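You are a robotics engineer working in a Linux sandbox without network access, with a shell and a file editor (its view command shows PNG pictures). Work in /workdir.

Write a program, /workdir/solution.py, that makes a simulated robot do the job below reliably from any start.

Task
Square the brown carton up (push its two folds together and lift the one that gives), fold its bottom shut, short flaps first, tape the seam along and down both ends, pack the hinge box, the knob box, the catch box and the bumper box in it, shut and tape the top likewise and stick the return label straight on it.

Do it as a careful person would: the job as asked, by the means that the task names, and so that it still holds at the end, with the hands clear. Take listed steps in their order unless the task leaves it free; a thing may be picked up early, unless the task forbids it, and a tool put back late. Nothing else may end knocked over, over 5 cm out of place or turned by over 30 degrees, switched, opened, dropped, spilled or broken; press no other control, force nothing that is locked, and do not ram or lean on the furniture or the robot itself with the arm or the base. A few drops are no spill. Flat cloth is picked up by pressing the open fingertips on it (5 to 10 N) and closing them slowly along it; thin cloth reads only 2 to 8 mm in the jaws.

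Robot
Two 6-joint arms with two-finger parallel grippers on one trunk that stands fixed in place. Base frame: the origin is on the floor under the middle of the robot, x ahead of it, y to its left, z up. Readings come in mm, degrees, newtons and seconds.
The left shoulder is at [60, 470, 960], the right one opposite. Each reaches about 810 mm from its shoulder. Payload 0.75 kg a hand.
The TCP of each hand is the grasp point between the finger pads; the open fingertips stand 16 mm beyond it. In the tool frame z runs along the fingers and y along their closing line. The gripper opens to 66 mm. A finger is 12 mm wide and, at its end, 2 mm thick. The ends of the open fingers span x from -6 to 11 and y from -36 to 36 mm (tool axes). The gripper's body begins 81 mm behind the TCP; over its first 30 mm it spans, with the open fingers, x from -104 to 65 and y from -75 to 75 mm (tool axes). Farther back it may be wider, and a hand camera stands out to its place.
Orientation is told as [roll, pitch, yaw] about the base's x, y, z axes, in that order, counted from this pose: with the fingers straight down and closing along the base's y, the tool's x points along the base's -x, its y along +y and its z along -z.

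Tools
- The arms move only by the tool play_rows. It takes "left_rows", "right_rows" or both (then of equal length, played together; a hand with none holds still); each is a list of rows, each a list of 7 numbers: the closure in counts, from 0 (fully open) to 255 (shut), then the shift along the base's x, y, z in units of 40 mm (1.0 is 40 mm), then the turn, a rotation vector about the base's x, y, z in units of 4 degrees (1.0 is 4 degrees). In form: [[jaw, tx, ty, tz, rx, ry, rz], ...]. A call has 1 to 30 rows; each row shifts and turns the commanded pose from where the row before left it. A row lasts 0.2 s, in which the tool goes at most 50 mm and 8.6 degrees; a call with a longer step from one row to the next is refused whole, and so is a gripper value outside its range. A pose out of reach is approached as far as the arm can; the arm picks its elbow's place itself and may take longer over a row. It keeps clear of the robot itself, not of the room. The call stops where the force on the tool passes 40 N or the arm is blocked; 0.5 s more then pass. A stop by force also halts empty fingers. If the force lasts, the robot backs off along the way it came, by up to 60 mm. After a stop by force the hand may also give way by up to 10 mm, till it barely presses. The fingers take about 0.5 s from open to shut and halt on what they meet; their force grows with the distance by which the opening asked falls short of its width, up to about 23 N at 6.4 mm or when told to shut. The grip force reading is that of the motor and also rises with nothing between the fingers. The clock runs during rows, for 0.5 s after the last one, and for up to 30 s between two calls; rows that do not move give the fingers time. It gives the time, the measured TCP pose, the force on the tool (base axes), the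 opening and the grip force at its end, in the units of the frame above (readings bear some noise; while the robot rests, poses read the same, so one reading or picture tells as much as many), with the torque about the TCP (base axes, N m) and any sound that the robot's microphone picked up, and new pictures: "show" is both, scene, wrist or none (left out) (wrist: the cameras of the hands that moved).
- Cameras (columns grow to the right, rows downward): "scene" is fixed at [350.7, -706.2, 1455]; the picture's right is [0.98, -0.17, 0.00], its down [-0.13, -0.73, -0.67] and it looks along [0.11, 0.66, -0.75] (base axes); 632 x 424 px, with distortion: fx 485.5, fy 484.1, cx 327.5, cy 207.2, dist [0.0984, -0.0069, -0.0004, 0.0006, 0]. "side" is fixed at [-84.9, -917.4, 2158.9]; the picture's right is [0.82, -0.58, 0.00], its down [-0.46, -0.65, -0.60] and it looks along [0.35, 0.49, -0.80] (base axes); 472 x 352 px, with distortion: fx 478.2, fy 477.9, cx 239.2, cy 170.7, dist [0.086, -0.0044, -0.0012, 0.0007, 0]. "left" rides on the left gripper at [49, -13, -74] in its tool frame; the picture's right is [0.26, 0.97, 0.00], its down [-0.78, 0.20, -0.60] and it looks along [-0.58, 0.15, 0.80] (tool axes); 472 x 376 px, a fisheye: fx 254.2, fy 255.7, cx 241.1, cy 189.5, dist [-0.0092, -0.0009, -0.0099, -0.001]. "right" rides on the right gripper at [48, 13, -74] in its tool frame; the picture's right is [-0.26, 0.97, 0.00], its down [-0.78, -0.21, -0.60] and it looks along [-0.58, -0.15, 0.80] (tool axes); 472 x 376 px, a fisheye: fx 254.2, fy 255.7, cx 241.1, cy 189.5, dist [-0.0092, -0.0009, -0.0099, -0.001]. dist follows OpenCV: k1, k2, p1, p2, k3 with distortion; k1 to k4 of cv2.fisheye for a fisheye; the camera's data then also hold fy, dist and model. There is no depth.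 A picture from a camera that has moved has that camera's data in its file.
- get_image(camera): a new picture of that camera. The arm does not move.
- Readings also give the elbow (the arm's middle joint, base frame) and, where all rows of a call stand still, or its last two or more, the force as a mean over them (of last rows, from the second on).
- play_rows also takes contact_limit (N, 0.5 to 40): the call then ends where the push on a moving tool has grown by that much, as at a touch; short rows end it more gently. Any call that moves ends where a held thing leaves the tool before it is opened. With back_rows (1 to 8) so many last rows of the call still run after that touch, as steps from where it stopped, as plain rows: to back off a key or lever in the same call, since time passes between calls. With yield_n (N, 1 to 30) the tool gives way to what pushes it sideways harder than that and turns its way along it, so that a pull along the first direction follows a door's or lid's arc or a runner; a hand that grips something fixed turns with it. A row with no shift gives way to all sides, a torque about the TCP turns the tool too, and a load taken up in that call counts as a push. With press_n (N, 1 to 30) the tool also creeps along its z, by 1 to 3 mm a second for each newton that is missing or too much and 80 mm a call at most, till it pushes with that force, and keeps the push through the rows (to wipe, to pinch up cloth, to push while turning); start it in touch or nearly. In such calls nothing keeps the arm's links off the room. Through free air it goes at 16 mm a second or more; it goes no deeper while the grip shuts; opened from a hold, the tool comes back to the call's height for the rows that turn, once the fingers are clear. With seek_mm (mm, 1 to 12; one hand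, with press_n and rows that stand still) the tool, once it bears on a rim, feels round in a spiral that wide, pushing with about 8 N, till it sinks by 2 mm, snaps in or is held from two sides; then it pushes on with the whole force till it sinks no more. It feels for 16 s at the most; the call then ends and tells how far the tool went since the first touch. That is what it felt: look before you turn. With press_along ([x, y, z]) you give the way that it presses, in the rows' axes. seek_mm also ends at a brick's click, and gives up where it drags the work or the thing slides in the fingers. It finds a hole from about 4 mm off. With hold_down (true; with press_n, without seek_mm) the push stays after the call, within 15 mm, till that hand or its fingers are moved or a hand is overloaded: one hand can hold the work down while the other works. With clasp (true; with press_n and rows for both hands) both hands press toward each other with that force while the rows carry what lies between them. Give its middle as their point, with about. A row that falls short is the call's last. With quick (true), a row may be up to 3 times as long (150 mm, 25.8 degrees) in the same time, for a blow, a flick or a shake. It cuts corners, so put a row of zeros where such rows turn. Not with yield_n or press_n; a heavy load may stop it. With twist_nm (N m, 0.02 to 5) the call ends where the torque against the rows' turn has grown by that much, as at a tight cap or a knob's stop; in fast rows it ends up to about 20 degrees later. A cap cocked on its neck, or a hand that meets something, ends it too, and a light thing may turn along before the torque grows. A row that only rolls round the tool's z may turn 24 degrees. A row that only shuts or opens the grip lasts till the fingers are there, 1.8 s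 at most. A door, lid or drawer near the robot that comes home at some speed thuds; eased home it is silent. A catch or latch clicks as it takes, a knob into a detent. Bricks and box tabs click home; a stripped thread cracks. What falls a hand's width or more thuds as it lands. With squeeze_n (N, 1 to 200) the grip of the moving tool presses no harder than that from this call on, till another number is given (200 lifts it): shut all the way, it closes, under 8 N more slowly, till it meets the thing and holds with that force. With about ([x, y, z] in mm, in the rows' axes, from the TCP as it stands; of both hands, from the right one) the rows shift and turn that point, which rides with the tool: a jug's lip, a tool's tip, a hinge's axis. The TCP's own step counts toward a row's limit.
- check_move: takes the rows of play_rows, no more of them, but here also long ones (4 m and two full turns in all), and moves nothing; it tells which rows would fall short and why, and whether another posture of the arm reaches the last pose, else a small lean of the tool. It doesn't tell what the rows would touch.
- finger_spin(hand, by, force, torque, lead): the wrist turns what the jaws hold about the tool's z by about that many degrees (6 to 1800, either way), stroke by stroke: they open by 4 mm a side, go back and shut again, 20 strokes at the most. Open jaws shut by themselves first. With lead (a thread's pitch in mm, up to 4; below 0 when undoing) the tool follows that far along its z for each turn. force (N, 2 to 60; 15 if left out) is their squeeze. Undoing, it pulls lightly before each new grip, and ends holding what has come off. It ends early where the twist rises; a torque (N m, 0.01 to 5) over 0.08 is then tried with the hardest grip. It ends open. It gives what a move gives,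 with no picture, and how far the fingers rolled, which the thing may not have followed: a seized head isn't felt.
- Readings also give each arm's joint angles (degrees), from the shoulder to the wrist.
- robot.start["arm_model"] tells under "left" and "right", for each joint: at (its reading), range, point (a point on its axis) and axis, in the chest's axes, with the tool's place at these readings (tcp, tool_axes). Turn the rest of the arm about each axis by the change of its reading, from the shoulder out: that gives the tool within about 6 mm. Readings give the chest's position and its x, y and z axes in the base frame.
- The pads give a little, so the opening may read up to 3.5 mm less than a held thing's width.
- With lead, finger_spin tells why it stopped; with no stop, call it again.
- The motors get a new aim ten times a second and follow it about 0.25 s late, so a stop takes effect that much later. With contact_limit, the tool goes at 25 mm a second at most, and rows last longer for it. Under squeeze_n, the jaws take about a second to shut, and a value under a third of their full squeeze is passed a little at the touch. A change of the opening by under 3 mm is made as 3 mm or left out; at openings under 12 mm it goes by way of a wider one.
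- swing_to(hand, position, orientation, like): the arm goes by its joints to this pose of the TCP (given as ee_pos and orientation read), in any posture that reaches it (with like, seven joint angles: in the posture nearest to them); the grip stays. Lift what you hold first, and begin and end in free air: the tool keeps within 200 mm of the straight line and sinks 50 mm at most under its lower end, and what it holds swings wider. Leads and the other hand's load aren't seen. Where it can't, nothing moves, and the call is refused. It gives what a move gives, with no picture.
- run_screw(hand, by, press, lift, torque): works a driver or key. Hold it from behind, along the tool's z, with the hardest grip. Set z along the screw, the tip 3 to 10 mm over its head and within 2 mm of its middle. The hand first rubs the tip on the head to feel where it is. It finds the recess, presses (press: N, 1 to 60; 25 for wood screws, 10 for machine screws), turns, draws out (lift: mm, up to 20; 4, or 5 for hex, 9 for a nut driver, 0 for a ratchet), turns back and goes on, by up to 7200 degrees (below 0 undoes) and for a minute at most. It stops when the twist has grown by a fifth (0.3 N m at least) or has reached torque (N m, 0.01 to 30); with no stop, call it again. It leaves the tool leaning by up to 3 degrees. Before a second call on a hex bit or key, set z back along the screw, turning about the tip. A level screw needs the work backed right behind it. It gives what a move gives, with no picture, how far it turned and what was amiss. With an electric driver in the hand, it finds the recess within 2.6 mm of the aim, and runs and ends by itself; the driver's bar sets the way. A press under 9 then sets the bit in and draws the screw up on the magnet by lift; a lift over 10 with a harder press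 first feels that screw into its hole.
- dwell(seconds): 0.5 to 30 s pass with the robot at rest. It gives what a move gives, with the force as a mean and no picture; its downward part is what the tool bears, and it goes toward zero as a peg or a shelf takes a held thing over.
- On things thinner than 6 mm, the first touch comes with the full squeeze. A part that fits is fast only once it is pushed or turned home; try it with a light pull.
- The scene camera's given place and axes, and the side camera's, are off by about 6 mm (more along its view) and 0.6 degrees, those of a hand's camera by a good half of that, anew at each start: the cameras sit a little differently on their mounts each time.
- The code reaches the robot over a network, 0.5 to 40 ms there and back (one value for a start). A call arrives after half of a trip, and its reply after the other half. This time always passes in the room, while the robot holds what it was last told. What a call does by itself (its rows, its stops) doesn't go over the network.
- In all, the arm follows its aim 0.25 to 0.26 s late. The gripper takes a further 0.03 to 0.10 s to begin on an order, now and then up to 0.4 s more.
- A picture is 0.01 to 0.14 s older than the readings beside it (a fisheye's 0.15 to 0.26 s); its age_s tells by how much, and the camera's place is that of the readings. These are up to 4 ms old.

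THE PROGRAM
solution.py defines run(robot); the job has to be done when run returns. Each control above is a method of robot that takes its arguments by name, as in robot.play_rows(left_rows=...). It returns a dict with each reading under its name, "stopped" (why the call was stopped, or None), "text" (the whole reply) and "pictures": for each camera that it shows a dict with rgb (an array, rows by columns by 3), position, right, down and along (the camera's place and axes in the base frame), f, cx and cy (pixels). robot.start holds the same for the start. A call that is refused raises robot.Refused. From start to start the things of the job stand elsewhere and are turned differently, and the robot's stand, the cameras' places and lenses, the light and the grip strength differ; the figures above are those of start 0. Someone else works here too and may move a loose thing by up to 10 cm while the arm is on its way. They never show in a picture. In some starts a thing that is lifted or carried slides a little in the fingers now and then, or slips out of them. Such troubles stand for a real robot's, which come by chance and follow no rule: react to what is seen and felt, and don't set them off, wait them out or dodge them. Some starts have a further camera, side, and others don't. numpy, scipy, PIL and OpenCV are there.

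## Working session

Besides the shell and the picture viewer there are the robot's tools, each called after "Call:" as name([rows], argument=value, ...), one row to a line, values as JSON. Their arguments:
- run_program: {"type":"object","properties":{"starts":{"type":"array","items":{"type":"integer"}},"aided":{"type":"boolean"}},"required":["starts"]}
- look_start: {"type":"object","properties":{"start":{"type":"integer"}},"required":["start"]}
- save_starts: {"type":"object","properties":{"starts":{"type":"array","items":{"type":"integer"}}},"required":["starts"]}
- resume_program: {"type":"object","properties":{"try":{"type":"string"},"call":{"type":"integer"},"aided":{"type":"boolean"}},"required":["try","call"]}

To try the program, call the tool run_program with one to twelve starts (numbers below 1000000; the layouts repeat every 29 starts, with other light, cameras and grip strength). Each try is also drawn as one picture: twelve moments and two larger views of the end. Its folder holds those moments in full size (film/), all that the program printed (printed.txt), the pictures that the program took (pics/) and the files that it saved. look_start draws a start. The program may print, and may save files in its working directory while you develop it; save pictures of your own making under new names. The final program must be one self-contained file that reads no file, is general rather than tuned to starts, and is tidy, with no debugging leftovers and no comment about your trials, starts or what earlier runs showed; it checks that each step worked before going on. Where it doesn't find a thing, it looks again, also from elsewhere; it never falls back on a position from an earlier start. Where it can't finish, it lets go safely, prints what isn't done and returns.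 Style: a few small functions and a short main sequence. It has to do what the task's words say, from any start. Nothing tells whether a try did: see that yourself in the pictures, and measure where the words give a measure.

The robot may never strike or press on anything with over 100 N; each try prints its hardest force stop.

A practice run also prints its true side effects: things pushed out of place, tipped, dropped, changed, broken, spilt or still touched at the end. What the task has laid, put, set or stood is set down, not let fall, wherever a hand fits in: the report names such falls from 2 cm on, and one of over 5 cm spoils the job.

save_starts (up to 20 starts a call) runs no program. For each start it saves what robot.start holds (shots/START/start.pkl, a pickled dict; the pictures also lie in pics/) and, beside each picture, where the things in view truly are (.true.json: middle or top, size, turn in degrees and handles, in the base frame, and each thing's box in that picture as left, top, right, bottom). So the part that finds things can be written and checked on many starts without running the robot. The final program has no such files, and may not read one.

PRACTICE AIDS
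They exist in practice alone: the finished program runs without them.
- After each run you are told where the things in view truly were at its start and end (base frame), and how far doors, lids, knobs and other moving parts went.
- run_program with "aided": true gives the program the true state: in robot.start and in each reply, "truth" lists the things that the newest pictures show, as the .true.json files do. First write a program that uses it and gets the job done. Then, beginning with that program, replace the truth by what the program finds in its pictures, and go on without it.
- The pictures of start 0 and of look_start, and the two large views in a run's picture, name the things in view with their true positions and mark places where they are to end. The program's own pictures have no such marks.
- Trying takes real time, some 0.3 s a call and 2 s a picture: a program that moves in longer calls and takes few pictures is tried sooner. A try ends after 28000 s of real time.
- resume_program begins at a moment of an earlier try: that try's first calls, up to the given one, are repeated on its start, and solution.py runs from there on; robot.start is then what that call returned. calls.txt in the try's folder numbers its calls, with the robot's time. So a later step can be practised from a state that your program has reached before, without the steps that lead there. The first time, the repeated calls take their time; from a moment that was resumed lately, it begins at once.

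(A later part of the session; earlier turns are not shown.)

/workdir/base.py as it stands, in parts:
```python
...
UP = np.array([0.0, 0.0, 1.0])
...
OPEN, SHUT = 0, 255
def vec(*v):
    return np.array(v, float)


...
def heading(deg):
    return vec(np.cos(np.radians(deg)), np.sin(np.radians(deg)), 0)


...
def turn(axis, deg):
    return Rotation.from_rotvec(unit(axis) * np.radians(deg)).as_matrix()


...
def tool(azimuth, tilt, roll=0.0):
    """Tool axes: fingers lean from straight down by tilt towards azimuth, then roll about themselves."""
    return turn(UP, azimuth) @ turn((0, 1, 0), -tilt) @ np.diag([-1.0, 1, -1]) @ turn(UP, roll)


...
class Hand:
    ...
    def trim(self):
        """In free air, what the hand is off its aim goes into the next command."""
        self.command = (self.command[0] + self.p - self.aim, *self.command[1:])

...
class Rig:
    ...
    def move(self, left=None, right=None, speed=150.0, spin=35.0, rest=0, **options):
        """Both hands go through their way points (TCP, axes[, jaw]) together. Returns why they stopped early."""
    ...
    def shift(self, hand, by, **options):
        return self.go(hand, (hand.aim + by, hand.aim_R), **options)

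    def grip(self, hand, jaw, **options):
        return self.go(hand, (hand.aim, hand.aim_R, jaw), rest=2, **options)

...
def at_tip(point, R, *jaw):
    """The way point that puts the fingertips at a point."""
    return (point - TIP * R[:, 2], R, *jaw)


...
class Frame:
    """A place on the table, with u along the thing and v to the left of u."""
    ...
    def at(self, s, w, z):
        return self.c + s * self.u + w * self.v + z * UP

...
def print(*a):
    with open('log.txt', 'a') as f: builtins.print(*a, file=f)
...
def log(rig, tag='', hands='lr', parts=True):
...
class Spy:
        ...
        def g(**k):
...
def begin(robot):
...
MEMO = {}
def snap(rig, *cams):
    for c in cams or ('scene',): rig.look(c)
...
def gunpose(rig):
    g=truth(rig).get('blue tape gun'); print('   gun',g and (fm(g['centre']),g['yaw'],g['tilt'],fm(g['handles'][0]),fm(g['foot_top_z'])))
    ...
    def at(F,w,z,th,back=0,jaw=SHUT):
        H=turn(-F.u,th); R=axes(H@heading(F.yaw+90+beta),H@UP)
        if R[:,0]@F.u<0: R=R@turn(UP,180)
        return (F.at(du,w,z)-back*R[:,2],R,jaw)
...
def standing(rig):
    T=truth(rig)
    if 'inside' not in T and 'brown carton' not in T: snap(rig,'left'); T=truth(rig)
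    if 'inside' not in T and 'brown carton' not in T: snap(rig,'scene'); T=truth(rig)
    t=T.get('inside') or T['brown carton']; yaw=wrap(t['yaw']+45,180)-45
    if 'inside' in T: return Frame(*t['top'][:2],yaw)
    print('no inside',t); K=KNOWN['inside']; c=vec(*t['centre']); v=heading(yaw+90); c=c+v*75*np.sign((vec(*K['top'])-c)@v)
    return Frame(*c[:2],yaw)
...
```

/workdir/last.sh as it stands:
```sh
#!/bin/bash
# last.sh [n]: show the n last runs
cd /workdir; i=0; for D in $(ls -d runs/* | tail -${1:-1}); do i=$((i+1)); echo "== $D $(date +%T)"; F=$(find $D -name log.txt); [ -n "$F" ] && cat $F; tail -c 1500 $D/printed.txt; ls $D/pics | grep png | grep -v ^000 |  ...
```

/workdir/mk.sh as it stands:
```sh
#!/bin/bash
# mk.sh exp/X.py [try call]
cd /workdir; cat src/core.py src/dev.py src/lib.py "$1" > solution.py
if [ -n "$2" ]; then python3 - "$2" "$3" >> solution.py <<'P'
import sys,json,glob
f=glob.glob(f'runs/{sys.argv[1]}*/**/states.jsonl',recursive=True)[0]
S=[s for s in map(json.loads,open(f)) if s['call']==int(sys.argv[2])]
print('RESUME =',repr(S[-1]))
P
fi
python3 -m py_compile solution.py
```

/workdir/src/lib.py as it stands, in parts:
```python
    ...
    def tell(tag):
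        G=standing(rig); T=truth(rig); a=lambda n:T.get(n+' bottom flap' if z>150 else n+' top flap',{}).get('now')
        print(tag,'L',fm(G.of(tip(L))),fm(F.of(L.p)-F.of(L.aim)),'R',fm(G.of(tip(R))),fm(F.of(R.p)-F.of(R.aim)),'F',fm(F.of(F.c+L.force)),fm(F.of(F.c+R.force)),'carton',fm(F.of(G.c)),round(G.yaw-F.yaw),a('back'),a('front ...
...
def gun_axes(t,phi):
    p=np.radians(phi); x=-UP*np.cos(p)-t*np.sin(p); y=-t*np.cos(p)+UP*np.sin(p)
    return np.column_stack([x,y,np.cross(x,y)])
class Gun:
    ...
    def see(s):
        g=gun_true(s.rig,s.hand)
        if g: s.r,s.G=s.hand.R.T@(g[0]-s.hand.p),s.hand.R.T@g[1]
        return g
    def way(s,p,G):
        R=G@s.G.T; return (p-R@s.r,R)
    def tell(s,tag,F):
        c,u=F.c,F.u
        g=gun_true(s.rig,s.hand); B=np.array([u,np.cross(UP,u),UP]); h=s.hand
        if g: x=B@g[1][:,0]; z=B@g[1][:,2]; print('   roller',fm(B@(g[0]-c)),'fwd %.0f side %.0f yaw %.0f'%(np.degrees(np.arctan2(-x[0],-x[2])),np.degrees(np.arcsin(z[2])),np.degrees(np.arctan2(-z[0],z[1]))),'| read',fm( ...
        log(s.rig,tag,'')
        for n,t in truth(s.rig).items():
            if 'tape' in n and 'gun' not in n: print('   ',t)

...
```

Call:
resume_program(try="040_start6", call=70, aided=true)

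```text
start 6: the program ran to its end; ended at 161 s after 9 calls; force stops 0; side effects: return carton left bottom is still touched; return gun is still touched; return carton back bottom is still touched; return carton front bottom is still touched; picture: runs/051_start6/film.png
truly, at the start (base frame, mm): brown carton middle [493.0, -78.0, 742.0], turned -79.0 degrees; hinge box middle [391.0, 192.0, 755.0], turned 93.0 degrees; brown carton inside top [450.0, -86.0, 818.0], turned -79.0 degrees; knob box middle [530.0, 343.0, 760.0], turned -116.0 degrees; catch box middle [477.0, 127.0, 754.0], turned 36.0 degrees; bumper box middle [597.0, 144.0, 752.0], turned -108.0 degrees; return label middle [637.0, 261.0, 815.0], turned -75.0 degrees; brown carton front bottom flap middle [406.0, -94.0, 742.0], turned to 0.0 degrees (shut 90.0, open 0.0); brown carton left bottom flap middle [404.0, -59.0, 748.0], turned to 0.0 degrees (shut 90.0, open 0.0); brown carton back bottom flap middle [434.0, -242.0, 751.0], turned to 0.0 degrees (shut 90.0, open 0.0); label feeder middle [663.0, 268.0, 777.0], turned -75.0 degrees; brown carton right bottom flap middle [444.0, -275.0, 744.0], turned to -0.0 degrees (shut 90.0, open 0.0); brown carton left wall middle [487.0, -43.0, 748.0], turned to 2.0 degrees (shut 90.0, open 0.0); brown carton back wall middle [521.0, -225.0, 751.0], turned to 178.0 degrees (shut 90.0, open 0.0); brown carton right wall middle [528.0, -260.0, 744.0], turned to 2.0 degrees (shut 90.0, open 0.0); brown carton left top flap middle [570.0, -28.0, 748.0], turned to 0.0 degrees (shut 90.0, open 0.0)
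truly, at the end (base frame, mm): brown carton middle [389.0, -118.0, 866.0], turned -70.0 degrees; hinge box middle [391.0, 192.0, 755.0], turned 93.0 degrees; brown carton inside top [461.0, -91.0, 911.0], turned -70.0 degrees; knob box middle [530.0, 343.0, 760.0], turned -116.0 degrees; catch box middle [477.0, 127.0, 754.0], turned 36.0 degrees; bumper box middle [597.0, 144.0, 752.0], turned -108.0 degrees; return label middle [637.0, 261.0, 815.0], turned -75.0 degrees; brown carton left bottom flap middle [435.0, -26.0, 908.0], turned to 96.9 degrees (shut 90.0, open 0.0); brown carton left wall middle [424.0, 11.0, 866.0], turned to 87.4 degrees (shut 90.0, open 0.0); brown carton front bottom flap middle [415.0, -108.0, 943.0], turned to 46.5 degrees (shut 90.0, open 0.0); brown carton back bottom flap middle [499.0, -84.0, 916.0], turned to 90.4 degrees (shut 90.0, open 0.0); brown carton back wall middle [535.0, -71.0, 866.0], turned to 92.6 degrees (shut 90.0, open 0.0); brown carton left top flap middle [424.0, 10.0, 781.0], turned to -0.0 degrees (shut 90.0, open 0.0); brown carton right bottom flap middle [489.0, -163.0, 910.0], turned to 94.0 degrees (shut 90.0, open 0.0); brown carton front top flap middle [387.0, -119.0, 778.0], turned to -3.1 degrees (shut 90.0, open 0.0); brown carton back top flap middle [530.0, -73.0, 777.0], turned to 7.2 degrees (shut 90.0, open 0.0)
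truly, parts that move: brown carton front bottom flap turns from 90 (shut) to 0 (open) degrees: 0 at the start, 0 to 90.5 on the way, 46.5 at the end; brown carton left bottom flap turns from 90 (shut) to 0 (open) degrees: 0 at the start, 0 to 96.9 on the way, 96.9 at the end; brown carton back bottom flap turns from 90 (shut) to 0 (open) degrees: 0 at the start, 0 to 90.5 on the way, 90.4 at the end; brown carton right bottom flap turns from 90 (shut) to 0 (open) degrees: -0 at the start, -0 to 94.1 on the way, 94 at the end; brown carton left wall turns from 90 (shut) to 0 (open) degrees: 2 at the start, 2 to 89 on the way, 87.4 at the end; brown carton back wall turns from 90 (shut) to 0 (open) degrees: 178 at the start, 91 to 178 on the way, 92.6 at the end; brown carton right wall turns from 90 (shut) to 0 (open) degrees: 2 at the start, 2 to 89 on the way, 87.4 at the end; brown carton left top flap turns from 90 (shut) to 0 (open) degrees: 0 at the start, 0 to 0 on the way, -0 at the end
```

```bash
cd /workdir && ./last.sh | cut -c1-170 | sed 's/lbf.*carton/ c/'
```

```text
== runs/051_start6 20:56:55
[hold] #73 l: tip 341,-40,920 e 4,-8,26 F 2,-1,16 w66 | Kbf=90 Ktf=2 fbf=90  c:327,-136,866 y-47 t90 inside:384,-84,911 y-47
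axis in tool [53.  8. 85.]
   roller 39,-24,206 fwd 13 side -4 yaw 1 | read 24,-1,211 aim 20,0,219 F -1,-7,-11
[go (20, 40, 15)] #74 Kbf=90 Ktf=2 fbf=90  c:327,-136,866 y-47 t90 inside:384,-84,911 y-47
    T [-0.11, -0.21, 0.04] 21.7
  #75 heard rip
   roller 23,-8,191 fwd 19 side -2 yaw -0 | read 43,4,184 aim 50,0,171 F -3,-6,0
[go (50, -8, 15)] #75 Kbf=90 Ktf=2 fbf=90  c:327,-136,866 y-47 t90 inside:384,-84,911 y-47
    T [0.39, 0.07, 0.0] 21.7
  #76 heard snap
   roller 37,-152,233 fwd -0 side -5 yaw -0 | read 39,-134,238 aim 40,-130,239 F -1,5,2
[go (40, 60, 0, -130)] #76 Kbf=90 Ktf=2 fbf=90  c:327,-136,866 y-47 t90 inside:384,-84,911 y-47
    T [-0.17, 0.03, 0.01] 21.7
  #77 heard rip
[back flap] #78 l: tip 417,-43,913 e 0,-4,28 F -4,4,20 w0 | Kbf=90 Ktf=7 fbf=46 ftf=-3  c:388,-118,866 y-70 t90 inside:461,-92,911 y-70
  #79 right hand out of reach, approached as far as the arm can row 8 (row 8: the arm is stretched; short by 19.0 mm and 2.0 degrees)
  FATAL ['row 8 (row 8: the arm is stretched; short by 19.0 mm and 2.0 degrees)'] [40.0, 42.2, 0.0, 70.0, 64.5, 56.9, -99.4] [72.3, 24.1, 0.0, 16.5, -26.5, 112.1, 25.5]
098_left 100_scene 105_left 106_scene 
```

```bash
cd /workdir && cat mont.py; python3 mont.py v/m.png 4 0.8 P/098_left.png P/100_scene.png P/105_left.png P/106_scene.png && echo ok
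```

```text
import sys,cv2,numpy as np,glob
# mont.py out cols scale files...   (hand pictures are turned upright)
out,cols,sc=sys.argv[1],int(sys.argv[2]),float(sys.argv[3]); fs=sys.argv[4:]
ims=[]
for f in fs:
    im=cv2.imread(f)
    if im is None: continue
    if 'left' in f.split('/')[-1] or 'right' in f.split('/')[-1]: im=cv2.rotate(im,cv2.ROTATE_180)
    im=cv2.resize(im,None,fx=sc,fy=sc,interpolation=cv2.INTER_CUBIC if sc>1 else cv2.INTER_AREA)
    cv2.putText(im,f.split('/')[-1][:-4],(3,14),0,0.5,(0,0,0),3);cv2.putText(im,f.split('/')[-1][:-4],(3,14),0,0.5,(0,255,255),1)
    ims.append(im)
H=max(i.shape[0] for i in ims);W=max(i.shape[1] for i in ims)
ims=[cv2.copyMakeBorder(i,0,H-i.shape[0],0,W-i.shape[1],0) for i in ims]
while len(ims)%cols: ims.append(ims[0]*0)
cv2.imwrite(out,np.vstack([np.hstack(ims[i:i+cols]) for i in range(0,len(ims),cols)]))
ok
```

View /workdir/v/m.png

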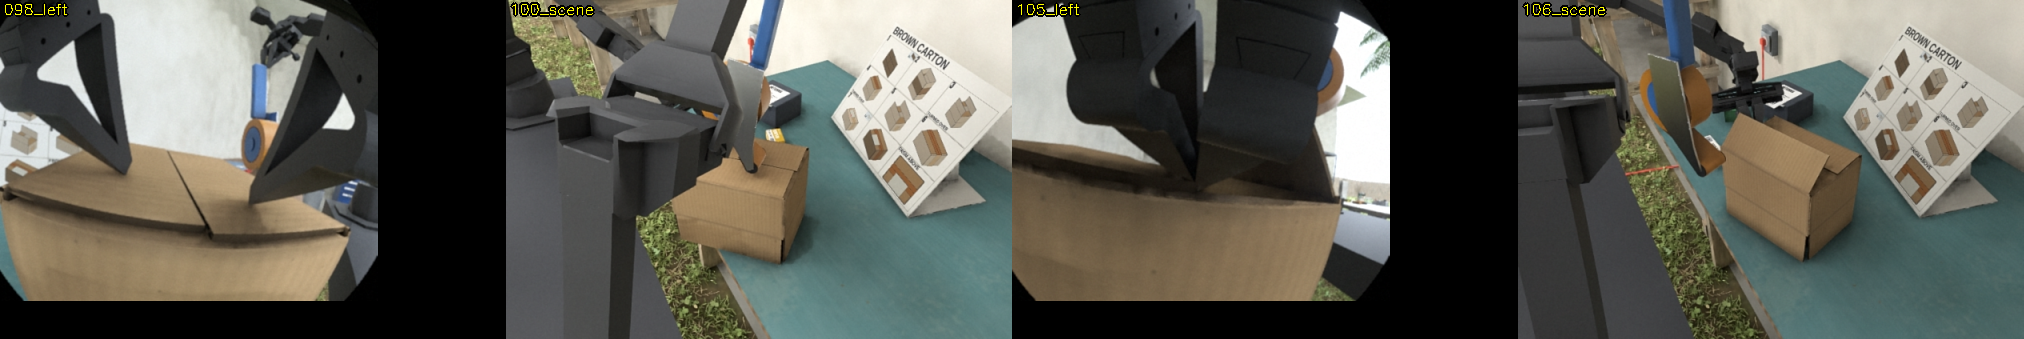

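```bash
cd /workdir && cat > exp/h2.py <<'P'
def run(robot):
    rig=begin(robot); L,R=rig.left,rig.right
    F=standing(rig); F=Frame(*F.at(3.5,0,0)[:2],F.yaw); Z=179
    A=lambda s,w,z,jaw,az=20,t=45: at_tip(F.at(s,w,Z+z),tool(F.yaw-az,t),jaw)
    rig.move(left=A(0,0,70,OPEN,15),rest=2); L.trim()
    rig.move(left=[A(0,0,0,OPEN,15),A(0,0,-14,OPEN,15)],speed=60,show='wrist'); log(rig,'hold','l')
    for az in (0,-20,-40,0,40):
        rig.move(left=A(0,0,-14,OPEN,az),speed=60,spin=25); log(rig,az,'l')
    rig.move(left=[A(0,0,-30,OPEN,40)],speed=60); log(rig,'hard','l')
    for az in (0,-40):
        rig.move(left=A(0,0,-30,OPEN,az),speed=60,spin=25); log(rig,az,'l')
P
./mk.sh exp/h2.py 040 70
```

```text
(no output)
```

Call:
resume_program(try="040_start6", call=70, aided=true)

```text
start 6: the program ran to its end; ended at 155 s after 10 calls; force stops 0; side effects: return carton back bottom is still touched; return carton front bottom is still touched; return gun is still touched; picture: runs/052_start6/film.png
truly, at the start (base frame, mm): brown carton middle [493.0, -78.0, 742.0], turned -79.0 degrees; hinge box middle [391.0, 192.0, 755.0], turned 93.0 degrees; brown carton inside top [450.0, -86.0, 818.0], turned -79.0 degrees; knob box middle [530.0, 343.0, 760.0], turned -116.0 degrees; catch box middle [477.0, 127.0, 754.0], turned 36.0 degrees; bumper box middle [597.0, 144.0, 752.0], turned -108.0 degrees; return label middle [637.0, 261.0, 815.0], turned -75.0 degrees; brown carton front bottom flap middle [406.0, -94.0, 742.0], turned to 0.0 degrees (shut 90.0, open 0.0); brown carton left bottom flap middle [404.0, -59.0, 748.0], turned to 0.0 degrees (shut 90.0, open 0.0); brown carton back bottom flap middle [434.0, -242.0,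 751.0], turned to 0.0 degrees (shut 90.0, open 0.0); label feeder middle [663.0, 268.0, 777.0], turned -75.0 degrees; brown carton right bottom flap middle [444.0, -275.0, 744.0], turned to -0.0 degrees (shut 90.0, open 0.0); brown carton left wall middle [487.0, -43.0, 748.0], turned to 2.0 degrees (shut 90.0, open 0.0); brown carton back wall middle [521.0, -225.0, 751.0], turned to 178.0 degrees (shut 90.0, open 0.0); brown carton right wall middle [528.0, -260.0, 744.0], turned to 2.0 degrees (shut 90.0, open 0.0); brown carton left top flap middle [570.0, -28.0, 748.0], turned to 0.0 degrees (shut 90.0, open 0.0)
truly, at the end (base frame, mm): brown carton middle [325.0, -130.0, 866.0], turned -48.0 degrees; hinge box middle [391.0, 192.0, 755.0], turned 93.0 degrees; brown carton inside top [382.0, -79.0, 911.0], turned -48.0 degrees; knob box middle [530.0, 343.0, 760.0], turned -116.0 degrees; catch box middle [477.0, 127.0, 754.0], turned 36.0 degrees; bumper box middle [597.0, 144.0, 752.0], turned -108.0 degrees; return label middle [637.0, 261.0, 815.0], turned -75.0 degrees; brown carton front bottom flap middle [353.0, -105.0, 920.0], turned to 85.9 degrees (shut 90.0, open 0.0); brown carton back bottom flap middle [415.0, -58.0, 917.0], turned to 90.4 degrees (shut 90.0, open 0.0); brown carton right bottom flap middle [435.0, -136.0, 910.0], turned to 94.1 degrees (shut 90.0, open 0.0); brown carton left bottom flap middle [334.0, -28.0, 910.0], turned to 94.9 degrees (shut 90.0, open 0.0); brown carton back wall middle [444.0, -33.0, 866.0], turned to 92.6 degrees (shut 90.0, open 0.0); brown carton right wall middle [459.0, -165.0, 866.0], turned to 87.4 degrees (shut 90.0, open 0.0); brown carton left wall middle [310.0, 2.0, 866.0], turned to 87.4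 degrees (shut 90.0, open 0.0); blue tape gun middle [392.0, -391.0, 1037.0], turned 179.0 degrees; brown carton front top flap middle [325.0, -130.0, 778.0], turned to 0.4 degrees (shut 90.0, open 0.0)
truly, parts that move: brown carton front bottom flap turns from 90 (shut) to 0 (open) degrees: 0 at the start, 0 to 90.4 on the way, 85.9 at the end; brown carton left bottom flap turns from 90 (shut) to 0 (open) degrees: 0 at the start, 0 to 94.9 on the way, 94.9 at the end; brown carton back bottom flap turns from 90 (shut) to 0 (open) degrees: 0 at the start, 0 to 90.6 on the way, 90.4 at the end; brown carton right bottom flap turns from 90 (shut) to 0 (open) degrees: -0 at the start, -0 to 94.1 on the way, 94.1 at the end; brown carton left wall turns from 90 (shut) to 0 (open) degrees: 2 at the start, 2 to 90.4 on the way, 87.4 at the end; brown carton back wall turns from 90 (shut) to 0 (open) degrees: 178 at the start, 89.6 to 178 on the way, 92.6 at the end; brown carton right wall turns from 90 (shut) to 0 (open) degrees: 2 at the start, 2 to 90.4 on the way, 87.4 at the end; brown carton left top flap turns from 90 (shut) to 0 (open) degrees: 0 at the start, 0 to 0 on the way, -0 at the end
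```

```bash
cd /workdir && ./last.sh | cut -c1-170 | sed 's/lbf.*carton/ c/'
```

```text
== runs/052_start6 20:59:04
[hold] #72 l: tip 392,-90,924 e 5,-2,19 F 1,-2,13 w66 | Kbf=84 fbf=85  c:326,-137,866 y-48 t90 inside:383,-86,911 y-48
[0] #73 l: tip 386,-95,924 e -1,-7,18 F -2,5,8 w66 | Kbf=90 fbf=84 ftf=2  c:326,-137,866 y-48 t90 inside:383,-86,911 y-48
[-20] #74 l: tip 385,-96,926 e -1,-7,20 F -1,5,10 w66 | Kbf=90 fbf=84 ftf=2  c:326,-137,866 y-48 t90 inside:383,-86,911 y-48
[-40] #75 l: tip 386,-96,927 e -0,-7,21 F -1,4,10 w66 | Kbf=91 fbf=87 ftf=2  c:329,-139,866 y-48 t90 inside:386,-88,911 y-48
[0] #76 l: tip 388,-91,926 e 2,-4,20 F 3,-5,7 w66 | Kbf=87 fbf=82  c:325,-130,866 y-48 t90 inside:382,-79,911 y-48
[40] #77 l: tip 392,-90,922 e 6,-2,16 F -4,4,8 w66 | Kbf=87 Ktf=2 fbf=89  c:325,-130,866 y-48 t90 inside:382,-79,911 y-48
[hard] #78 l: tip 392,-93,920 e 5,-5,30 F 2,-2,16 w66 | Kbf=90 Ktf=2 fbf=90  c:325,-130,866 y-48 t90 inside:382,-79,911 y-48
[0] #79 l: tip 387,-99,923 e 1,-11,33 F -1,4,14 w66 | Kbf=90 fbf=85  c:325,-130,866 y-48 t90 inside:382,-79,911 y-48
[-40] #80 l: tip 386,-98,927 e -0,-9,37 F -4,6,18 w66 | Kbf=90 fbf=86  c:325,-130,866 y-48 t90 inside:382,-79,911 y-48
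097_left 
```

```bash
cd /workdir && cat >> src/lib.py <<'P'
def rolling(gun,F,Z):
    def P(s,z,phi,along=0,down=0,w=0):
        G=gun_axes(F.u,phi); at=F.at(s,w,Z+z); p,R=gun.way(at,G)
        T=(np.cross(at-p,along*F.u-down*UP)+np.cross(G@vec(125,22,0),3.5*UP))@F.v/1000
        return (p+4.5*along*F.u-2.0*down*UP,turn(F.v,9*T)@R)
    return P
P
cat > exp/h3.py <<'P'
def run(robot):
    rig=begin(robot); L,R=rig.left,rig.right
    F=standing(rig); F=Frame(*F.at(3.5,0,0)[:2],F.yaw); Z=179
    A=lambda s,w,z,jaw,az=45,t=50: at_tip(F.at(s,w,Z+z),tool(F.yaw-az,t),jaw)
    def go(*ws,speed=40,**k):
        P=rolling(gun,F,Z); rig.move(right=[P(*w) for w in ws],speed=speed,spin=25,**k); gun.tell('go %s'%(ws[-1],),F); print('    T %.2f'%(vec(*rig.reply['right_ft_torque'])@F.v),R.width); return 'rip' in str(rig.reply.get('heard'))
    rig.move(left=A(65,0,70,OPEN,30),rest=2); L.trim()
    rig.move(left=[A(65,0,30,OPEN,30),A(65,0,0,OPEN),A(65,0,-32,OPEN)],speed=60,show='wrist'); log(rig,'hold','l')
    F=standing(rig); F=Frame(*F.at(3.5,0,0)[:2],F.yaw)
    MEMO['gy']=-np.sign(R.R[:,1]@F.u); gun=Gun(rig,R)
    go((-60,25,0,0,0,-170),(-160,20,-5,0,0,-130),(-160,-20,-8),(-150,-50,-8),speed=120,show='scene'); gun.see(); R.trim()
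    for f in (2,3,4,5,6,7):
        if go((-122,-50,-8,f),(-122,-42,-8,f),(-122,-50,-8,f)): break
    f+=0.5
    go((-122,-30,-8,f)); go((-122,-12,-8,f))
    go((-122,-6,-8,1.5)); go((-122,6,-5,1.5),(-116,14,0,1)); go((-100,12,8,0,10)); go((-80,12,8,0,10),show='scene')
P
./mk.sh exp/h3.py 040 70
```

```text
(no output)
```

Call:
resume_program(try="040_start6", call=70, aided=true)

```text
start 6: the program ran to its end; ended at 161 s after 12 calls; force stops 0; side effects: return carton back bottom is still touched; return carton front bottom is still touched; return gun is still touched; picture: runs/053_start6/film.png
truly, at the start (base frame, mm): brown carton middle [493.0, -78.0, 742.0], turned -79.0 degrees; hinge box middle [391.0, 192.0, 755.0], turned 93.0 degrees; brown carton inside top [450.0, -86.0, 818.0], turned -79.0 degrees; knob box middle [530.0, 343.0, 760.0], turned -116.0 degrees; catch box middle [477.0, 127.0, 754.0], turned 36.0 degrees; bumper box middle [597.0, 144.0, 752.0], turned -108.0 degrees; return label middle [637.0, 261.0, 815.0], turned -75.0 degrees; brown carton front bottom flap middle [406.0, -94.0, 742.0], turned to 0.0 degrees (shut 90.0, open 0.0); brown carton left bottom flap middle [404.0, -59.0, 748.0], turned to 0.0 degrees (shut 90.0, open 0.0); brown carton back bottom flap middle [434.0, -242.0, 751.0], turned to 0.0 degrees (shut 90.0, open 0.0); label feeder middle [663.0, 268.0, 777.0], turned -75.0 degrees; brown carton right bottom flap middle [444.0, -275.0, 744.0], turned to -0.0 degrees (shut 90.0, open 0.0); brown carton left wall middle [487.0, -43.0, 748.0], turned to 2.0 degrees (shut 90.0, open 0.0); brown carton back wall middle [521.0, -225.0, 751.0], turned to 178.0 degrees (shut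 90.0, open 0.0); brown carton right wall middle [528.0, -260.0, 744.0], turned to 2.0 degrees (shut 90.0, open 0.0); brown carton left top flap middle [570.0, -28.0, 748.0], turned to 0.0 degrees (shut 90.0, open 0.0)
truly, at the end (base frame, mm): brown carton middle [324.0, -139.0, 866.0], turned -47.0 degrees; hinge box middle [391.0, 192.0, 755.0], turned 93.0 degrees; brown carton inside top [380.0, -86.0, 911.0], turned -47.0 degrees; knob box middle [530.0, 343.0, 760.0], turned -116.0 degrees; catch box middle [477.0, 127.0, 754.0], turned 36.0 degrees; bumper box middle [597.0, 144.0, 752.0], turned -108.0 degrees; return label middle [637.0, 261.0, 815.0], turned -75.0 degrees; brown carton right bottom flap middle [434.0, -141.0, 910.0], turned to 94.1 degrees (shut 90.0, open 0.0); brown carton back bottom flap middle [413.0, -64.0, 917.0], turned to 90.4 degrees (shut 90.0, open 0.0); brown carton right wall middle [459.0, -169.0, 866.0], turned to 87.4 degrees (shut 90.0, open 0.0); brown carton front bottom flap middle [352.0, -112.0, 917.0], turned to 90.5 degrees (shut 90.0, open 0.0); brown carton back wall middle [441.0, -38.0, 866.0], turned to 92.6 degrees (shut 90.0, open 0.0); blue tape gun middle [297.0, 1.0, 1079.0], turned 138.0 degrees; brown carton left bottom flap middle [331.0, -36.0, 910.0], turned to 94.9 degrees (shut 90.0, open 0.0); brown carton right top flap middle [459.0, -170.0, 781.0], turned to -0.0 degrees (shut 90.0, open 0.0); brown carton back top flap middle [440.0, -38.0, 778.0], turned to 1.4 degrees (shut 90.0, open 0.0)
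truly, parts that move: brown carton front bottom flap turns from 90 (shut) to 0 (open) degrees: 0 at the start, 0 to 90.5 on the way, 90.5 at the end; brown carton left bottom flap turns from 90 (shut) to 0 (open) degrees: 0 at the start, 0 to 94.9 on the way, 94.9 at the end; brown carton back bottom flap turns from 90 (shut) to 0 (open) degrees: 0 at the start, 0 to 90.4 on the way, 90.4 at the end; brown carton right bottom flap turns from 90 (shut) to 0 (open) degrees: -0 at the start, -0 to 94.1 on the way, 94.1 at the end; brown carton left wall turns from 90 (shut) to 0 (open) degrees: 2 at the start, 2 to 89 on the way, 89 at the end; brown carton back wall turns from 90 (shut) to 0 (open) degrees: 178 at the start, 91 to 178 on the way, 92.6 at the end; brown carton right wall turns from 90 (shut) to 0 (open) degrees: 2 at the start, 2 to 89 on the way, 87.4 at the end; brown carton left top flap turns from 90 (shut) to 0 (open) degrees: 0 at the start, 0 to 0 on the way, -0 at the end
```

```bash
cd /workdir && ./last.sh | cut -c1-170 | sed 's/lbf.*carton/ c/'
```

```text
== runs/053_start6 21:02:25
[hold] #72 l: tip 435,-140,919 e 5,-4,32 F 1,-1,17 w66 | Kbf=90 fbf=90  c:324,-138,866 y-47 t90 inside:380,-86,911 y-47
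   roller -127,-31,103 fwd -11 side -6 yaw -3 | read -157,-7,112 aim -151,0,129 F -8,7,-2
[go (-150, -50, -8)] #73 Kbf=90 fbf=90  c:324,-138,866 y-47 t90 inside:380,-86,911 y-47
    T 0.24 21.7
   roller -126,-13,131 fwd -7 side -2 yaw -1 | read -115,-10,135 aim -93,0,136 F -9,5,-1
[go (-122, -50, -8, 2)] #74 Kbf=90 fbf=90  c:324,-138,866 y-47 t90 inside:380,-86,911 y-47
    T 0.70 22.0
   roller -125,-11,132 fwd -6 side -2 yaw -0 | read -102,-9,139 aim -79,0,141 F -9,6,-3
[go (-122, -50, -8, 3)] #75 Kbf=90 fbf=90  c:324,-139,866 y-47 t90 inside:380,-86,911 y-47
    T 0.96 22.4
  #76 heard rip
   roller -126,-12,131 fwd -5 side -2 yaw -1 | read -93,-10,142 aim -65,0,146 F -9,6,-1
[go (-122, -50, -8, 4)] #76 Kbf=90 fbf=90  c:324,-139,866 y-47 t90 inside:380,-86,911 y-47
    T 1.01 23.2
  #77 heard rip
   roller -125,-9,151 fwd -5 side -1 yaw -0 | read -89,-7,164 aim -58,0,168 F -2,-1,-7
[go (-122, -30, -8, 4.5)] #77 Kbf=90 fbf=90  c:324,-139,866 y-47 t90 inside:380,-86,911 y-47
    T 1.10 23.6
   roller -125,-9,170 fwd -5 side -1 yaw -0 | read -87,-6,183 aim -58,-0,186 F 1,-4,-8
[go (-122, -12, -8, 4.5)] #78 Kbf=90 fbf=90  c:325,-139,866 y-47 t90 inside:380,-86,911 y-47
    T 0.98 23.6
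   roller -124,-10,178 fwd -6 side -2 yaw 2 | read -104,-4,185 aim -101,-0,178 F 4,-6,-7
[go (-122, -6, -8, 1.5)] #79 Kbf=90 fbf=90  c:324,-139,866 y-47 t90 inside:380,-86,911 y-47
    T 0.13 22.4
   roller -103,-7,196 fwd -2 side -3 yaw -0 | read -95,-1,197 aim -104,0,195 F -5,7,1
[go (-116, 14, 0, 1)] #80 Kbf=90 fbf=90  c:324,-139,866 y-47 t90 inside:380,-86,911 y-47
    T -0.16 21.7
  #81 heard rip
   roller -108,-3,190 fwd 11 side -1 yaw -1 | read -99,3,185 aim -111,-0,171 F -1,6,5
[go (-100, 12, 8, 0, 10)] #81 Kbf=90 fbf=90  c:324,-139,866 y-47 t90 inside:380,-86,911 y-47
    T -0.33 21.7
   roller -107,-6,190 fwd 13 side -2 yaw -3 | read -97,1,184 aim -91,-0,171 F -4,5,4
[go (-80, 12, 8, 0, 10)] #82 Kbf=90 fbf=90  c:324,-139,866 y-47 t90 inside:380,-86,911 y-47
    T 0.18 21.7
097_left 098_scene 108_scene 
```

```bash
cd /workdir && cat > exp/h4.py <<'P'
def run(robot):
    rig=begin(robot); L,R=rig.left,rig.right
    F=Frame(*Frame(380,-86,-47).at(3.5,0,0)[:2],-47); Z=179
    A=lambda s,w,z,jaw,az=45,t=50: at_tip(F.at(s,w,Z+z),tool(F.yaw-az,t),jaw)
    def go(*ws,speed=40,**k):
        P=rolling(gun,F,Z); rig.move(right=[P(*w) for w in ws],speed=speed,spin=25,**k); gun.tell('go %s'%(ws[-1],),F); print('    T %.2f'%(vec(*rig.reply['right_ft_torque'])@F.v),R.width); return 'rip' in str(rig.reply.get('heard'))
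    snap(rig,'scene'); gun=Gun(rig,R)
    go((-90,12,8,1,10)); go((-80,12,5,2,10)); go((-70,12,5,2,10),show='scene')
    rig.move(left=[A(65,0,22,OPEN),A(40,75,25,SHUT,58,55),A(0,58,20,SHUT,58,55)],speed=80); log(rig,'aside','l')
    rig.move(left=A(0,58,-30,SHUT,58,55),speed=50,show='wrist'); log(rig,'back flap','l')
    for s in (-40,0,40,70): go((s,12,5,2,10))
    snap(rig,'scene')
P
./mk.sh exp/h4.py 053 82
```

```text
(no output)
```

Call:
resume_program(try="053_start6", call=82, aided=true)

```text
start 6: the program ran to its end; ended at 174 s after 11 calls; force stops 0; side effects: return carton back bottom is still touched; return gun is still touched; picture: runs/054_start6/film.png
truly, at the start (base frame, mm): brown carton middle [493.0, -78.0, 742.0], turned -79.0 degrees; hinge box middle [391.0, 192.0, 755.0], turned 93.0 degrees; brown carton inside top [450.0, -86.0, 818.0], turned -79.0 degrees; knob box middle [530.0, 343.0, 760.0], turned -116.0 degrees; catch box middle [477.0, 127.0, 754.0], turned 36.0 degrees; bumper box middle [597.0, 144.0, 752.0], turned -108.0 degrees; return label middle [637.0, 261.0, 815.0], turned -75.0 degrees; brown carton front bottom flap middle [406.0, -94.0, 742.0], turned to 0.0 degrees (shut 90.0, open 0.0); brown carton left bottom flap middle [404.0, -59.0, 748.0], turned to 0.0 degrees (shut 90.0, open 0.0); brown carton back bottom flap middle [434.0, -242.0, 751.0], turned to 0.0 degrees (shut 90.0, open 0.0); label feeder middle [663.0, 268.0, 777.0], turned -75.0 degrees; brown carton right bottom flap middle [444.0, -275.0, 744.0], turned to -0.0 degrees (shut 90.0, open 0.0); brown carton left wall middle [487.0, -43.0, 748.0], turned to 2.0 degrees (shut 90.0, open 0.0); brown carton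 back wall middle [521.0, -225.0, 751.0], turned to 178.0 degrees (shut 90.0, open 0.0); brown carton right wall middle [528.0, -260.0, 744.0], turned to 2.0 degrees (shut 90.0, open 0.0); brown carton left top flap middle [570.0, -28.0, 748.0], turned to 0.0 degrees (shut 90.0, open 0.0)
truly, at the end (base frame, mm): brown carton middle [324.0, -139.0, 866.0], turned -47.0 degrees; hinge box middle [391.0, 192.0, 755.0], turned 93.0 degrees; brown carton inside top [380.0, -86.0, 911.0], turned -47.0 degrees; knob box middle [530.0, 343.0, 760.0], turned -116.0 degrees; catch box middle [477.0, 127.0, 754.0], turned 36.0 degrees; bumper box middle [597.0, 144.0, 752.0], turned -108.0 degrees; return label middle [637.0, 261.0, 815.0], turned -75.0 degrees; brown carton back bottom flap middle [413.0, -64.0, 917.0], turned to 90.4 degrees (shut 90.0, open 0.0); brown carton back wall middle [441.0, -38.0, 866.0], turned to 92.6 degrees (shut 90.0, open 0.0); brown carton right bottom flap middle [434.0, -141.0, 910.0], turned to 94.1 degrees (shut 90.0, open 0.0); brown carton left bottom flap middle [331.0, -36.0, 910.0], turned to 94.9 degrees (shut 90.0, open 0.0); brown carton front bottom flap middle [352.0, -112.0, 917.0], turned to 90.4 degrees (shut 90.0, open 0.0); blue tape gun middle [410.0, -117.0, 1075.0], turned 118.0 degrees; brown carton right wall middle [459.0, -169.0, 866.0], turned to 87.4 degrees (shut 90.0, open 0.0); brown carton left wall middle [306.0, -7.0, 866.0], turned to 87.4 degrees (shut 90.0, open 0.0); brown carton back top flap middle [440.0, -38.0, 778.0], turned to 1.4 degrees (shut 90.0, open 0.0)
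truly, parts that move: brown carton front bottom flap turns from 90 (shut) to 0 (open) degrees: 0 at the start, 0 to 90.5 on the way, 90.4 at the end; brown carton left bottom flap turns from 90 (shut) to 0 (open) degrees: 0 at the start, 0 to 94.9 on the way, 94.9 at the end; brown carton back bottom flap turns from 90 (shut) to 0 (open) degrees: 0 at the start, 0 to 90.4 on the way, 90.4 at the end; brown carton right bottom flap turns from 90 (shut) to 0 (open) degrees: -0 at the start, -0 to 94.1 on the way, 94.1 at the end; brown carton left wall turns from 90 (shut) to 0 (open) degrees: 2 at the start, 2 to 89 on the way, 87.4 at the end; brown carton back wall turns from 90 (shut) to 0 (open) degrees: 178 at the start, 91 to 178 on the way, 92.6 at the end; brown carton right wall turns from 90 (shut) to 0 (open) degrees: 2 at the start, 2 to 89 on the way, 87.4 at the end; brown carton left top flap turns from 90 (shut) to 0 (open) degrees: 0 at the start, 0 to 0 on the way, -0 at the end
```

```bash
cd /workdir && ./last.sh | cut -c1-170 | sed 's/lbf.*carton/ c/'; python3 mont.py v/m.png 4 0.8 $(ls P/*.png | grep -v 000_)
```

```text
== runs/054_start6 21:05:08
  #84 heard rip
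   roller -92,0,190 fwd 9 side 0 yaw 1 | read -90,1,191 aim -84,0,171 F -3,5,7
[go (-90, 12, 8, 1, 10)] #84 Kbf=90 fbf=90  c:324,-139,866 y-47 t90 inside:380,-86,911 y-47
    T 0.14 21.7
   roller -66,7,190 fwd 4 side 1 yaw 3 | read -67,5,192 aim -64,0,172 F 2,-4,2
[go (-80, 12, 5, 2, 10)] #85 Kbf=90 fbf=90  c:324,-139,866 y-47 t90 inside:380,-86,911 y-47
    T 0.15 21.7
  #86 heard rip
   roller -54,6,190 fwd 4 side 1 yaw 3 | read -52,4,192 aim -54,0,172 F -4,4,7
[go (-70, 12, 5, 2, 10)] #86 Kbf=90 fbf=90  c:324,-139,866 y-47 t90 inside:380,-86,911 y-47
    T -0.08 21.7
[aside] #87 l: tip 424,-49,938 e -0,-0,-1 F 8,-6,-0 w0 | Kbf=90 fbf=90  c:324,-139,866 y-47 t90 inside:380,-86,911 y-47
[back flap] #88 l: tip 428,-56,921 e 3,-7,32 F 2,-2,18 w0 | Kbf=90 fbf=90  c:324,-139,866 y-47 t90 inside:380,-86,911 y-47
  #89 heard rip
   roller -25,6,191 fwd 4 side 1 yaw 2 | read -23,4,192 aim -24,0,172 F -3,5,6
[go (-40, 12, 5, 2, 10)] #89 Kbf=90 fbf=90  c:324,-139,866 y-47 t90 inside:380,-86,911 y-47
    T -0.09 21.7
  #90 heard rip
   roller 12,5,190 fwd 4 side 1 yaw 2 | read 18,4,191 aim 16,0,172 F -2,4,7
[go (0, 12, 5, 2, 10)] #90 Kbf=90 fbf=90  c:324,-139,866 y-47 t90 inside:380,-86,911 y-47
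    T -0.07 21.7
  #91 heard rip
   roller 50,6,190 fwd 4 side 1 yaw 2 | read 61,4,190 aim 56,0,172 F -1,6,5
[go (40, 12, 5, 2, 10)] #91 Kbf=90 fbf=90  c:324,-139,866 y-47 t90 inside:380,-86,911 y-47
    T -0.14 21.7
  #92 heard rip
   roller 79,6,190 fwd 4 side 1 yaw 2 | read 91,3,189 aim 86,0,172 F -2,2,2
[go (70, 12, 5, 2, 10)] #92 Kbf=90 fbf=90  c:324,-139,866 y-47 t90 inside:380,-86,911 y-47
    T -0.11 21.7
110_scene 111_scene 114_scene 116_left 122_scene 
```

View /workdir/v/m.png

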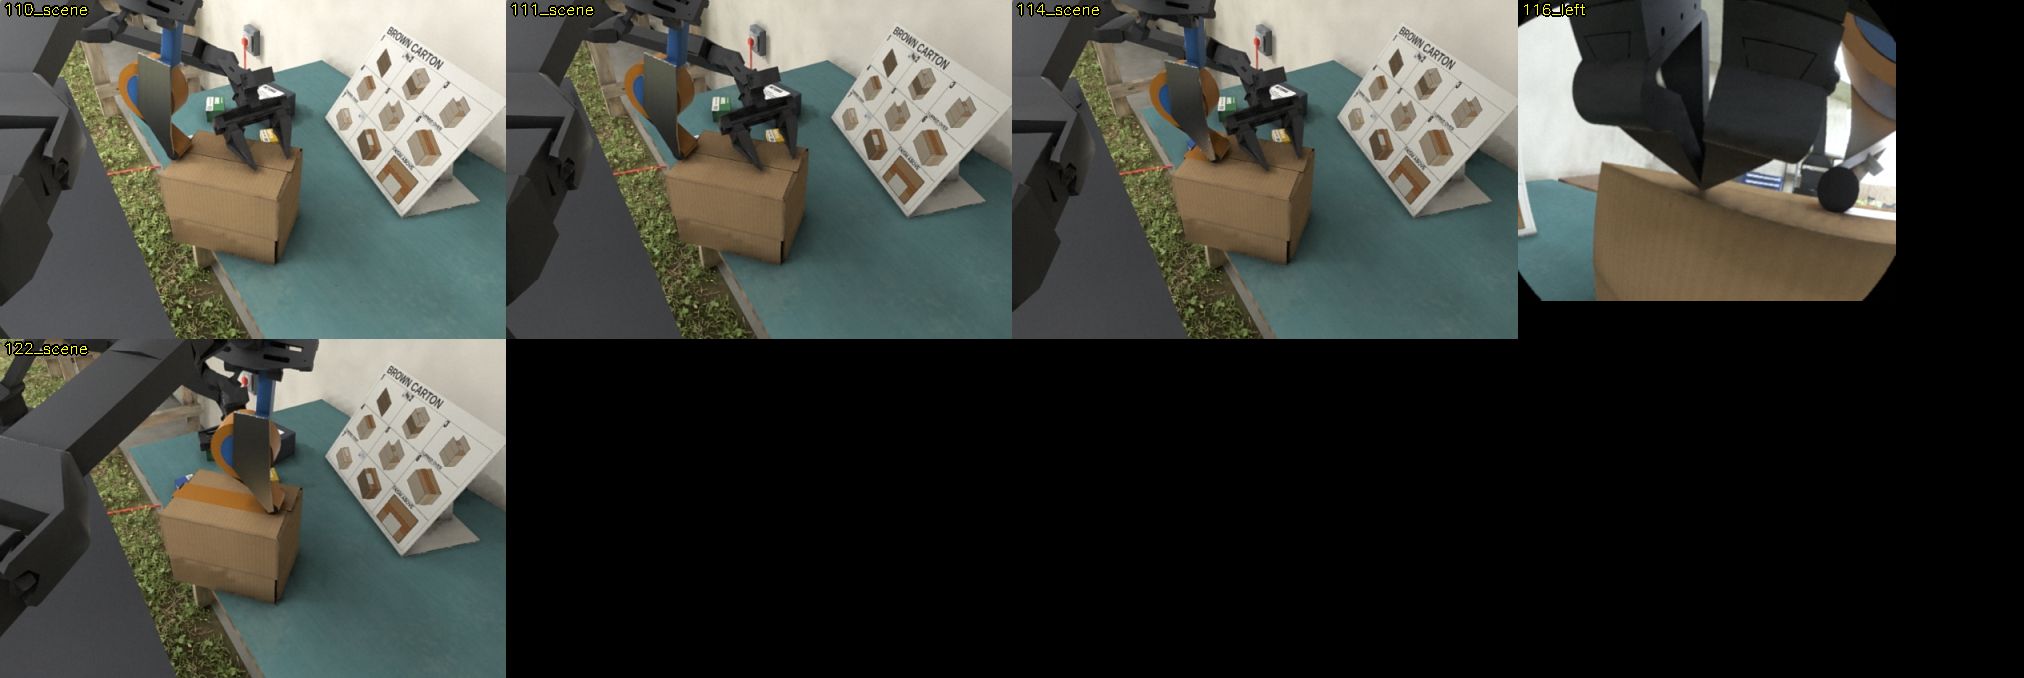

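```bash
cd /workdir && cat >> src/lib.py <<'P'
def put_gun(rig,at=-95):
    R=rig.right; g=MEMO['gun']; a=g[3]; ex,ey=heading(a),heading(a+90)
    h=vec(*g[:3])+at*ex-17*ey; toe=h+245*ex
    arc=lambda th,tilt,dz=0: (toe-245*(np.cos(np.radians(th))*ex-np.sin(np.radians(th))*UP)+(dz-29*np.sin(np.radians(th))**2)*UP,tool(a,tilt))
    rig.move(right=[arc(75,45,70),arc(68,68,40)],speed=100,spin=25); R.trim(); gunpose(rig)
    rig.move(right=[arc(62,66),arc(50,55),arc(35,42),arc(20,28),arc(8,16),arc(0,10,1)],speed=90,spin=25,show='scene'); gunpose(rig)
    rig.grip(R,OPEN); rig.shift(R,90*UP); snap(rig,'right'); gunpose(rig)
P
cat > exp/h5.py <<'P'
def run(robot):
    rig=begin(robot); L,R=rig.left,rig.right
    F=Frame(*Frame(380,-86,-47).at(3.5,0,0)[:2],-47); Z=179
    A=lambda s,w,z,jaw,az=45,t=50: at_tip(F.at(s,w,Z+z),tool(F.yaw-az,t),jaw)
    def go(*ws,speed=40,**k):
        P=rolling(gun,F,Z); rig.move(right=[P(*w) for w in ws],speed=speed,spin=20,**k); gun.tell('go %s'%(ws[-1],),F); print('    T %.2f'%(vec(*rig.reply['right_ft_torque'])@F.v),R.width); return 'rip' in str(rig.reply.get('heard'))
    snap(rig,'scene'); gun=Gun(rig,R)
    go((85,12,20,0,9),(95,12,45,0,8)); go((112,12,50,0,8)); go((126,2,60,0,3)); go((134,-14,87)); go((122,-16,87,-7))
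    go((122,-48,87,-7),show='scene'); go((124,-48,60,-2)); go((122,-46,32,-2)); go((190,-20,20),(200,40,10,0,0,-60),speed=70,show='scene')
    rig.move(left=[A(0,58,30,SHUT,58,55),A(-60,110,90,OPEN,40,45)],speed=80); log(rig,'off','l')
    put_gun(rig); snap(rig,'scene')
P
./mk.sh exp/h5.py 054 92
```

```text
(no output)
```

Call:
resume_program(try="054_start6", call=92, aided=true)

```text
start 6: the program ran to its end; ended at 216 s after 17 calls; force stops 0; side effects: none; picture: runs/055_start6/film.png
truly, at the start (base frame, mm): brown carton middle [493.0, -78.0, 742.0], turned -79.0 degrees; hinge box middle [391.0, 192.0, 755.0], turned 93.0 degrees; brown carton inside top [450.0, -86.0, 818.0], turned -79.0 degrees; knob box middle [530.0, 343.0, 760.0], turned -116.0 degrees; catch box middle [477.0, 127.0, 754.0], turned 36.0 degrees; bumper box middle [597.0, 144.0, 752.0], turned -108.0 degrees; return label middle [637.0, 261.0, 815.0], turned -75.0 degrees; brown carton front bottom flap middle [406.0, -94.0, 742.0], turned to 0.0 degrees (shut 90.0, open 0.0); brown carton left bottom flap middle [404.0, -59.0, 748.0], turned to 0.0 degrees (shut 90.0, open 0.0); brown carton back bottom flap middle [434.0, -242.0, 751.0], turned to 0.0 degrees (shut 90.0, open 0.0); label feeder middle [663.0, 268.0, 777.0], turned -75.0 degrees; brown carton right bottom flap middle [444.0, -275.0, 744.0], turned to -0.0 degrees (shut 90.0, open 0.0); brown carton left wall middle [487.0, -43.0, 748.0], turned to 2.0 degrees (shut 90.0, open 0.0); brown carton back wall middle [521.0, -225.0, 751.0], turned to 178.0 degrees (shut 90.0, open 0.0); brown carton right wall middle [528.0, -260.0, 744.0], turned to 2.0 degrees (shut 90.0, open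 0.0); brown carton left top flap middle [570.0, -28.0, 748.0], turned to 0.0 degrees (shut 90.0, open 0.0)
truly, at the end (base frame, mm): brown carton middle [325.0, -138.0, 866.0], turned -47.0 degrees; hinge box middle [391.0, 192.0, 755.0], turned 93.0 degrees; brown carton inside top [381.0, -85.0, 911.0], turned -47.0 degrees; knob box middle [530.0, 343.0, 760.0], turned -116.0 degrees; catch box middle [477.0, 127.0, 754.0], turned 36.0 degrees; bumper box middle [597.0, 144.0, 752.0], turned -108.0 degrees; return label middle [637.0, 261.0, 815.0], turned -75.0 degrees; brown carton back bottom flap middle [414.0, -63.0, 917.0], turned to 90.4 degrees (shut 90.0, open 0.0); brown carton left bottom flap middle [331.0, -35.0, 910.0], turned to 94.9 degrees (shut 90.0, open 0.0); blue tape gun middle [618.0, -464.0, 769.0], turned 32.0 degrees; brown carton back wall middle [441.0, -37.0, 866.0], turned to 92.6 degrees (shut 90.0, open 0.0); brown carton front bottom flap middle [353.0, -112.0, 917.0], turned to 90.4 degrees (shut 90.0, open 0.0); brown carton left wall middle [307.0, -6.0, 866.0], turned to 87.4 degrees (shut 90.0, open 0.0); brown carton right bottom flap middle [435.0, -140.0, 911.0], turned to 94.1 degrees (shut 90.0, open 0.0); brown carton back top flap middle [440.0, -38.0, 778.0], turned to 2.0 degrees (shut 90.0, open 0.0); brown carton right wall middle [460.0, -169.0, 866.0], turned to 87.4 degrees (shut 90.0, open 0.0)
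truly, parts that move: brown carton front bottom flap turns from 90 (shut) to 0 (open) degrees: 0 at the start, 0 to 90.5 on the way, 90.4 at the end; brown carton left bottom flap turns from 90 (shut) to 0 (open) degrees: 0 at the start, 0 to 94.9 on the way, 94.9 at the end; brown carton back bottom flap turns from 90 (shut) to 0 (open) degrees: 0 at the start, 0 to 90.4 on the way, 90.4 at the end; brown carton right bottom flap turns from 90 (shut) to 0 (open) degrees: -0 at the start, -0 to 94.1 on the way, 94.1 at the end; brown carton left wall turns from 90 (shut) to 0 (open) degrees: 2 at the start, 2 to 87.4 on the way, 87.4 at the end; brown carton back wall turns from 90 (shut) to 0 (open) degrees: 178 at the start, 92.6 to 178 on the way, 92.6 at the end; brown carton right wall turns from 90 (shut) to 0 (open) degrees: 2 at the start, 2 to 87.4 on the way, 87.4 at the end; brown carton left top flap turns from 90 (shut) to 0 (open) degrees: 0 at the start, 0 to 0 on the way, 0 at the end
```

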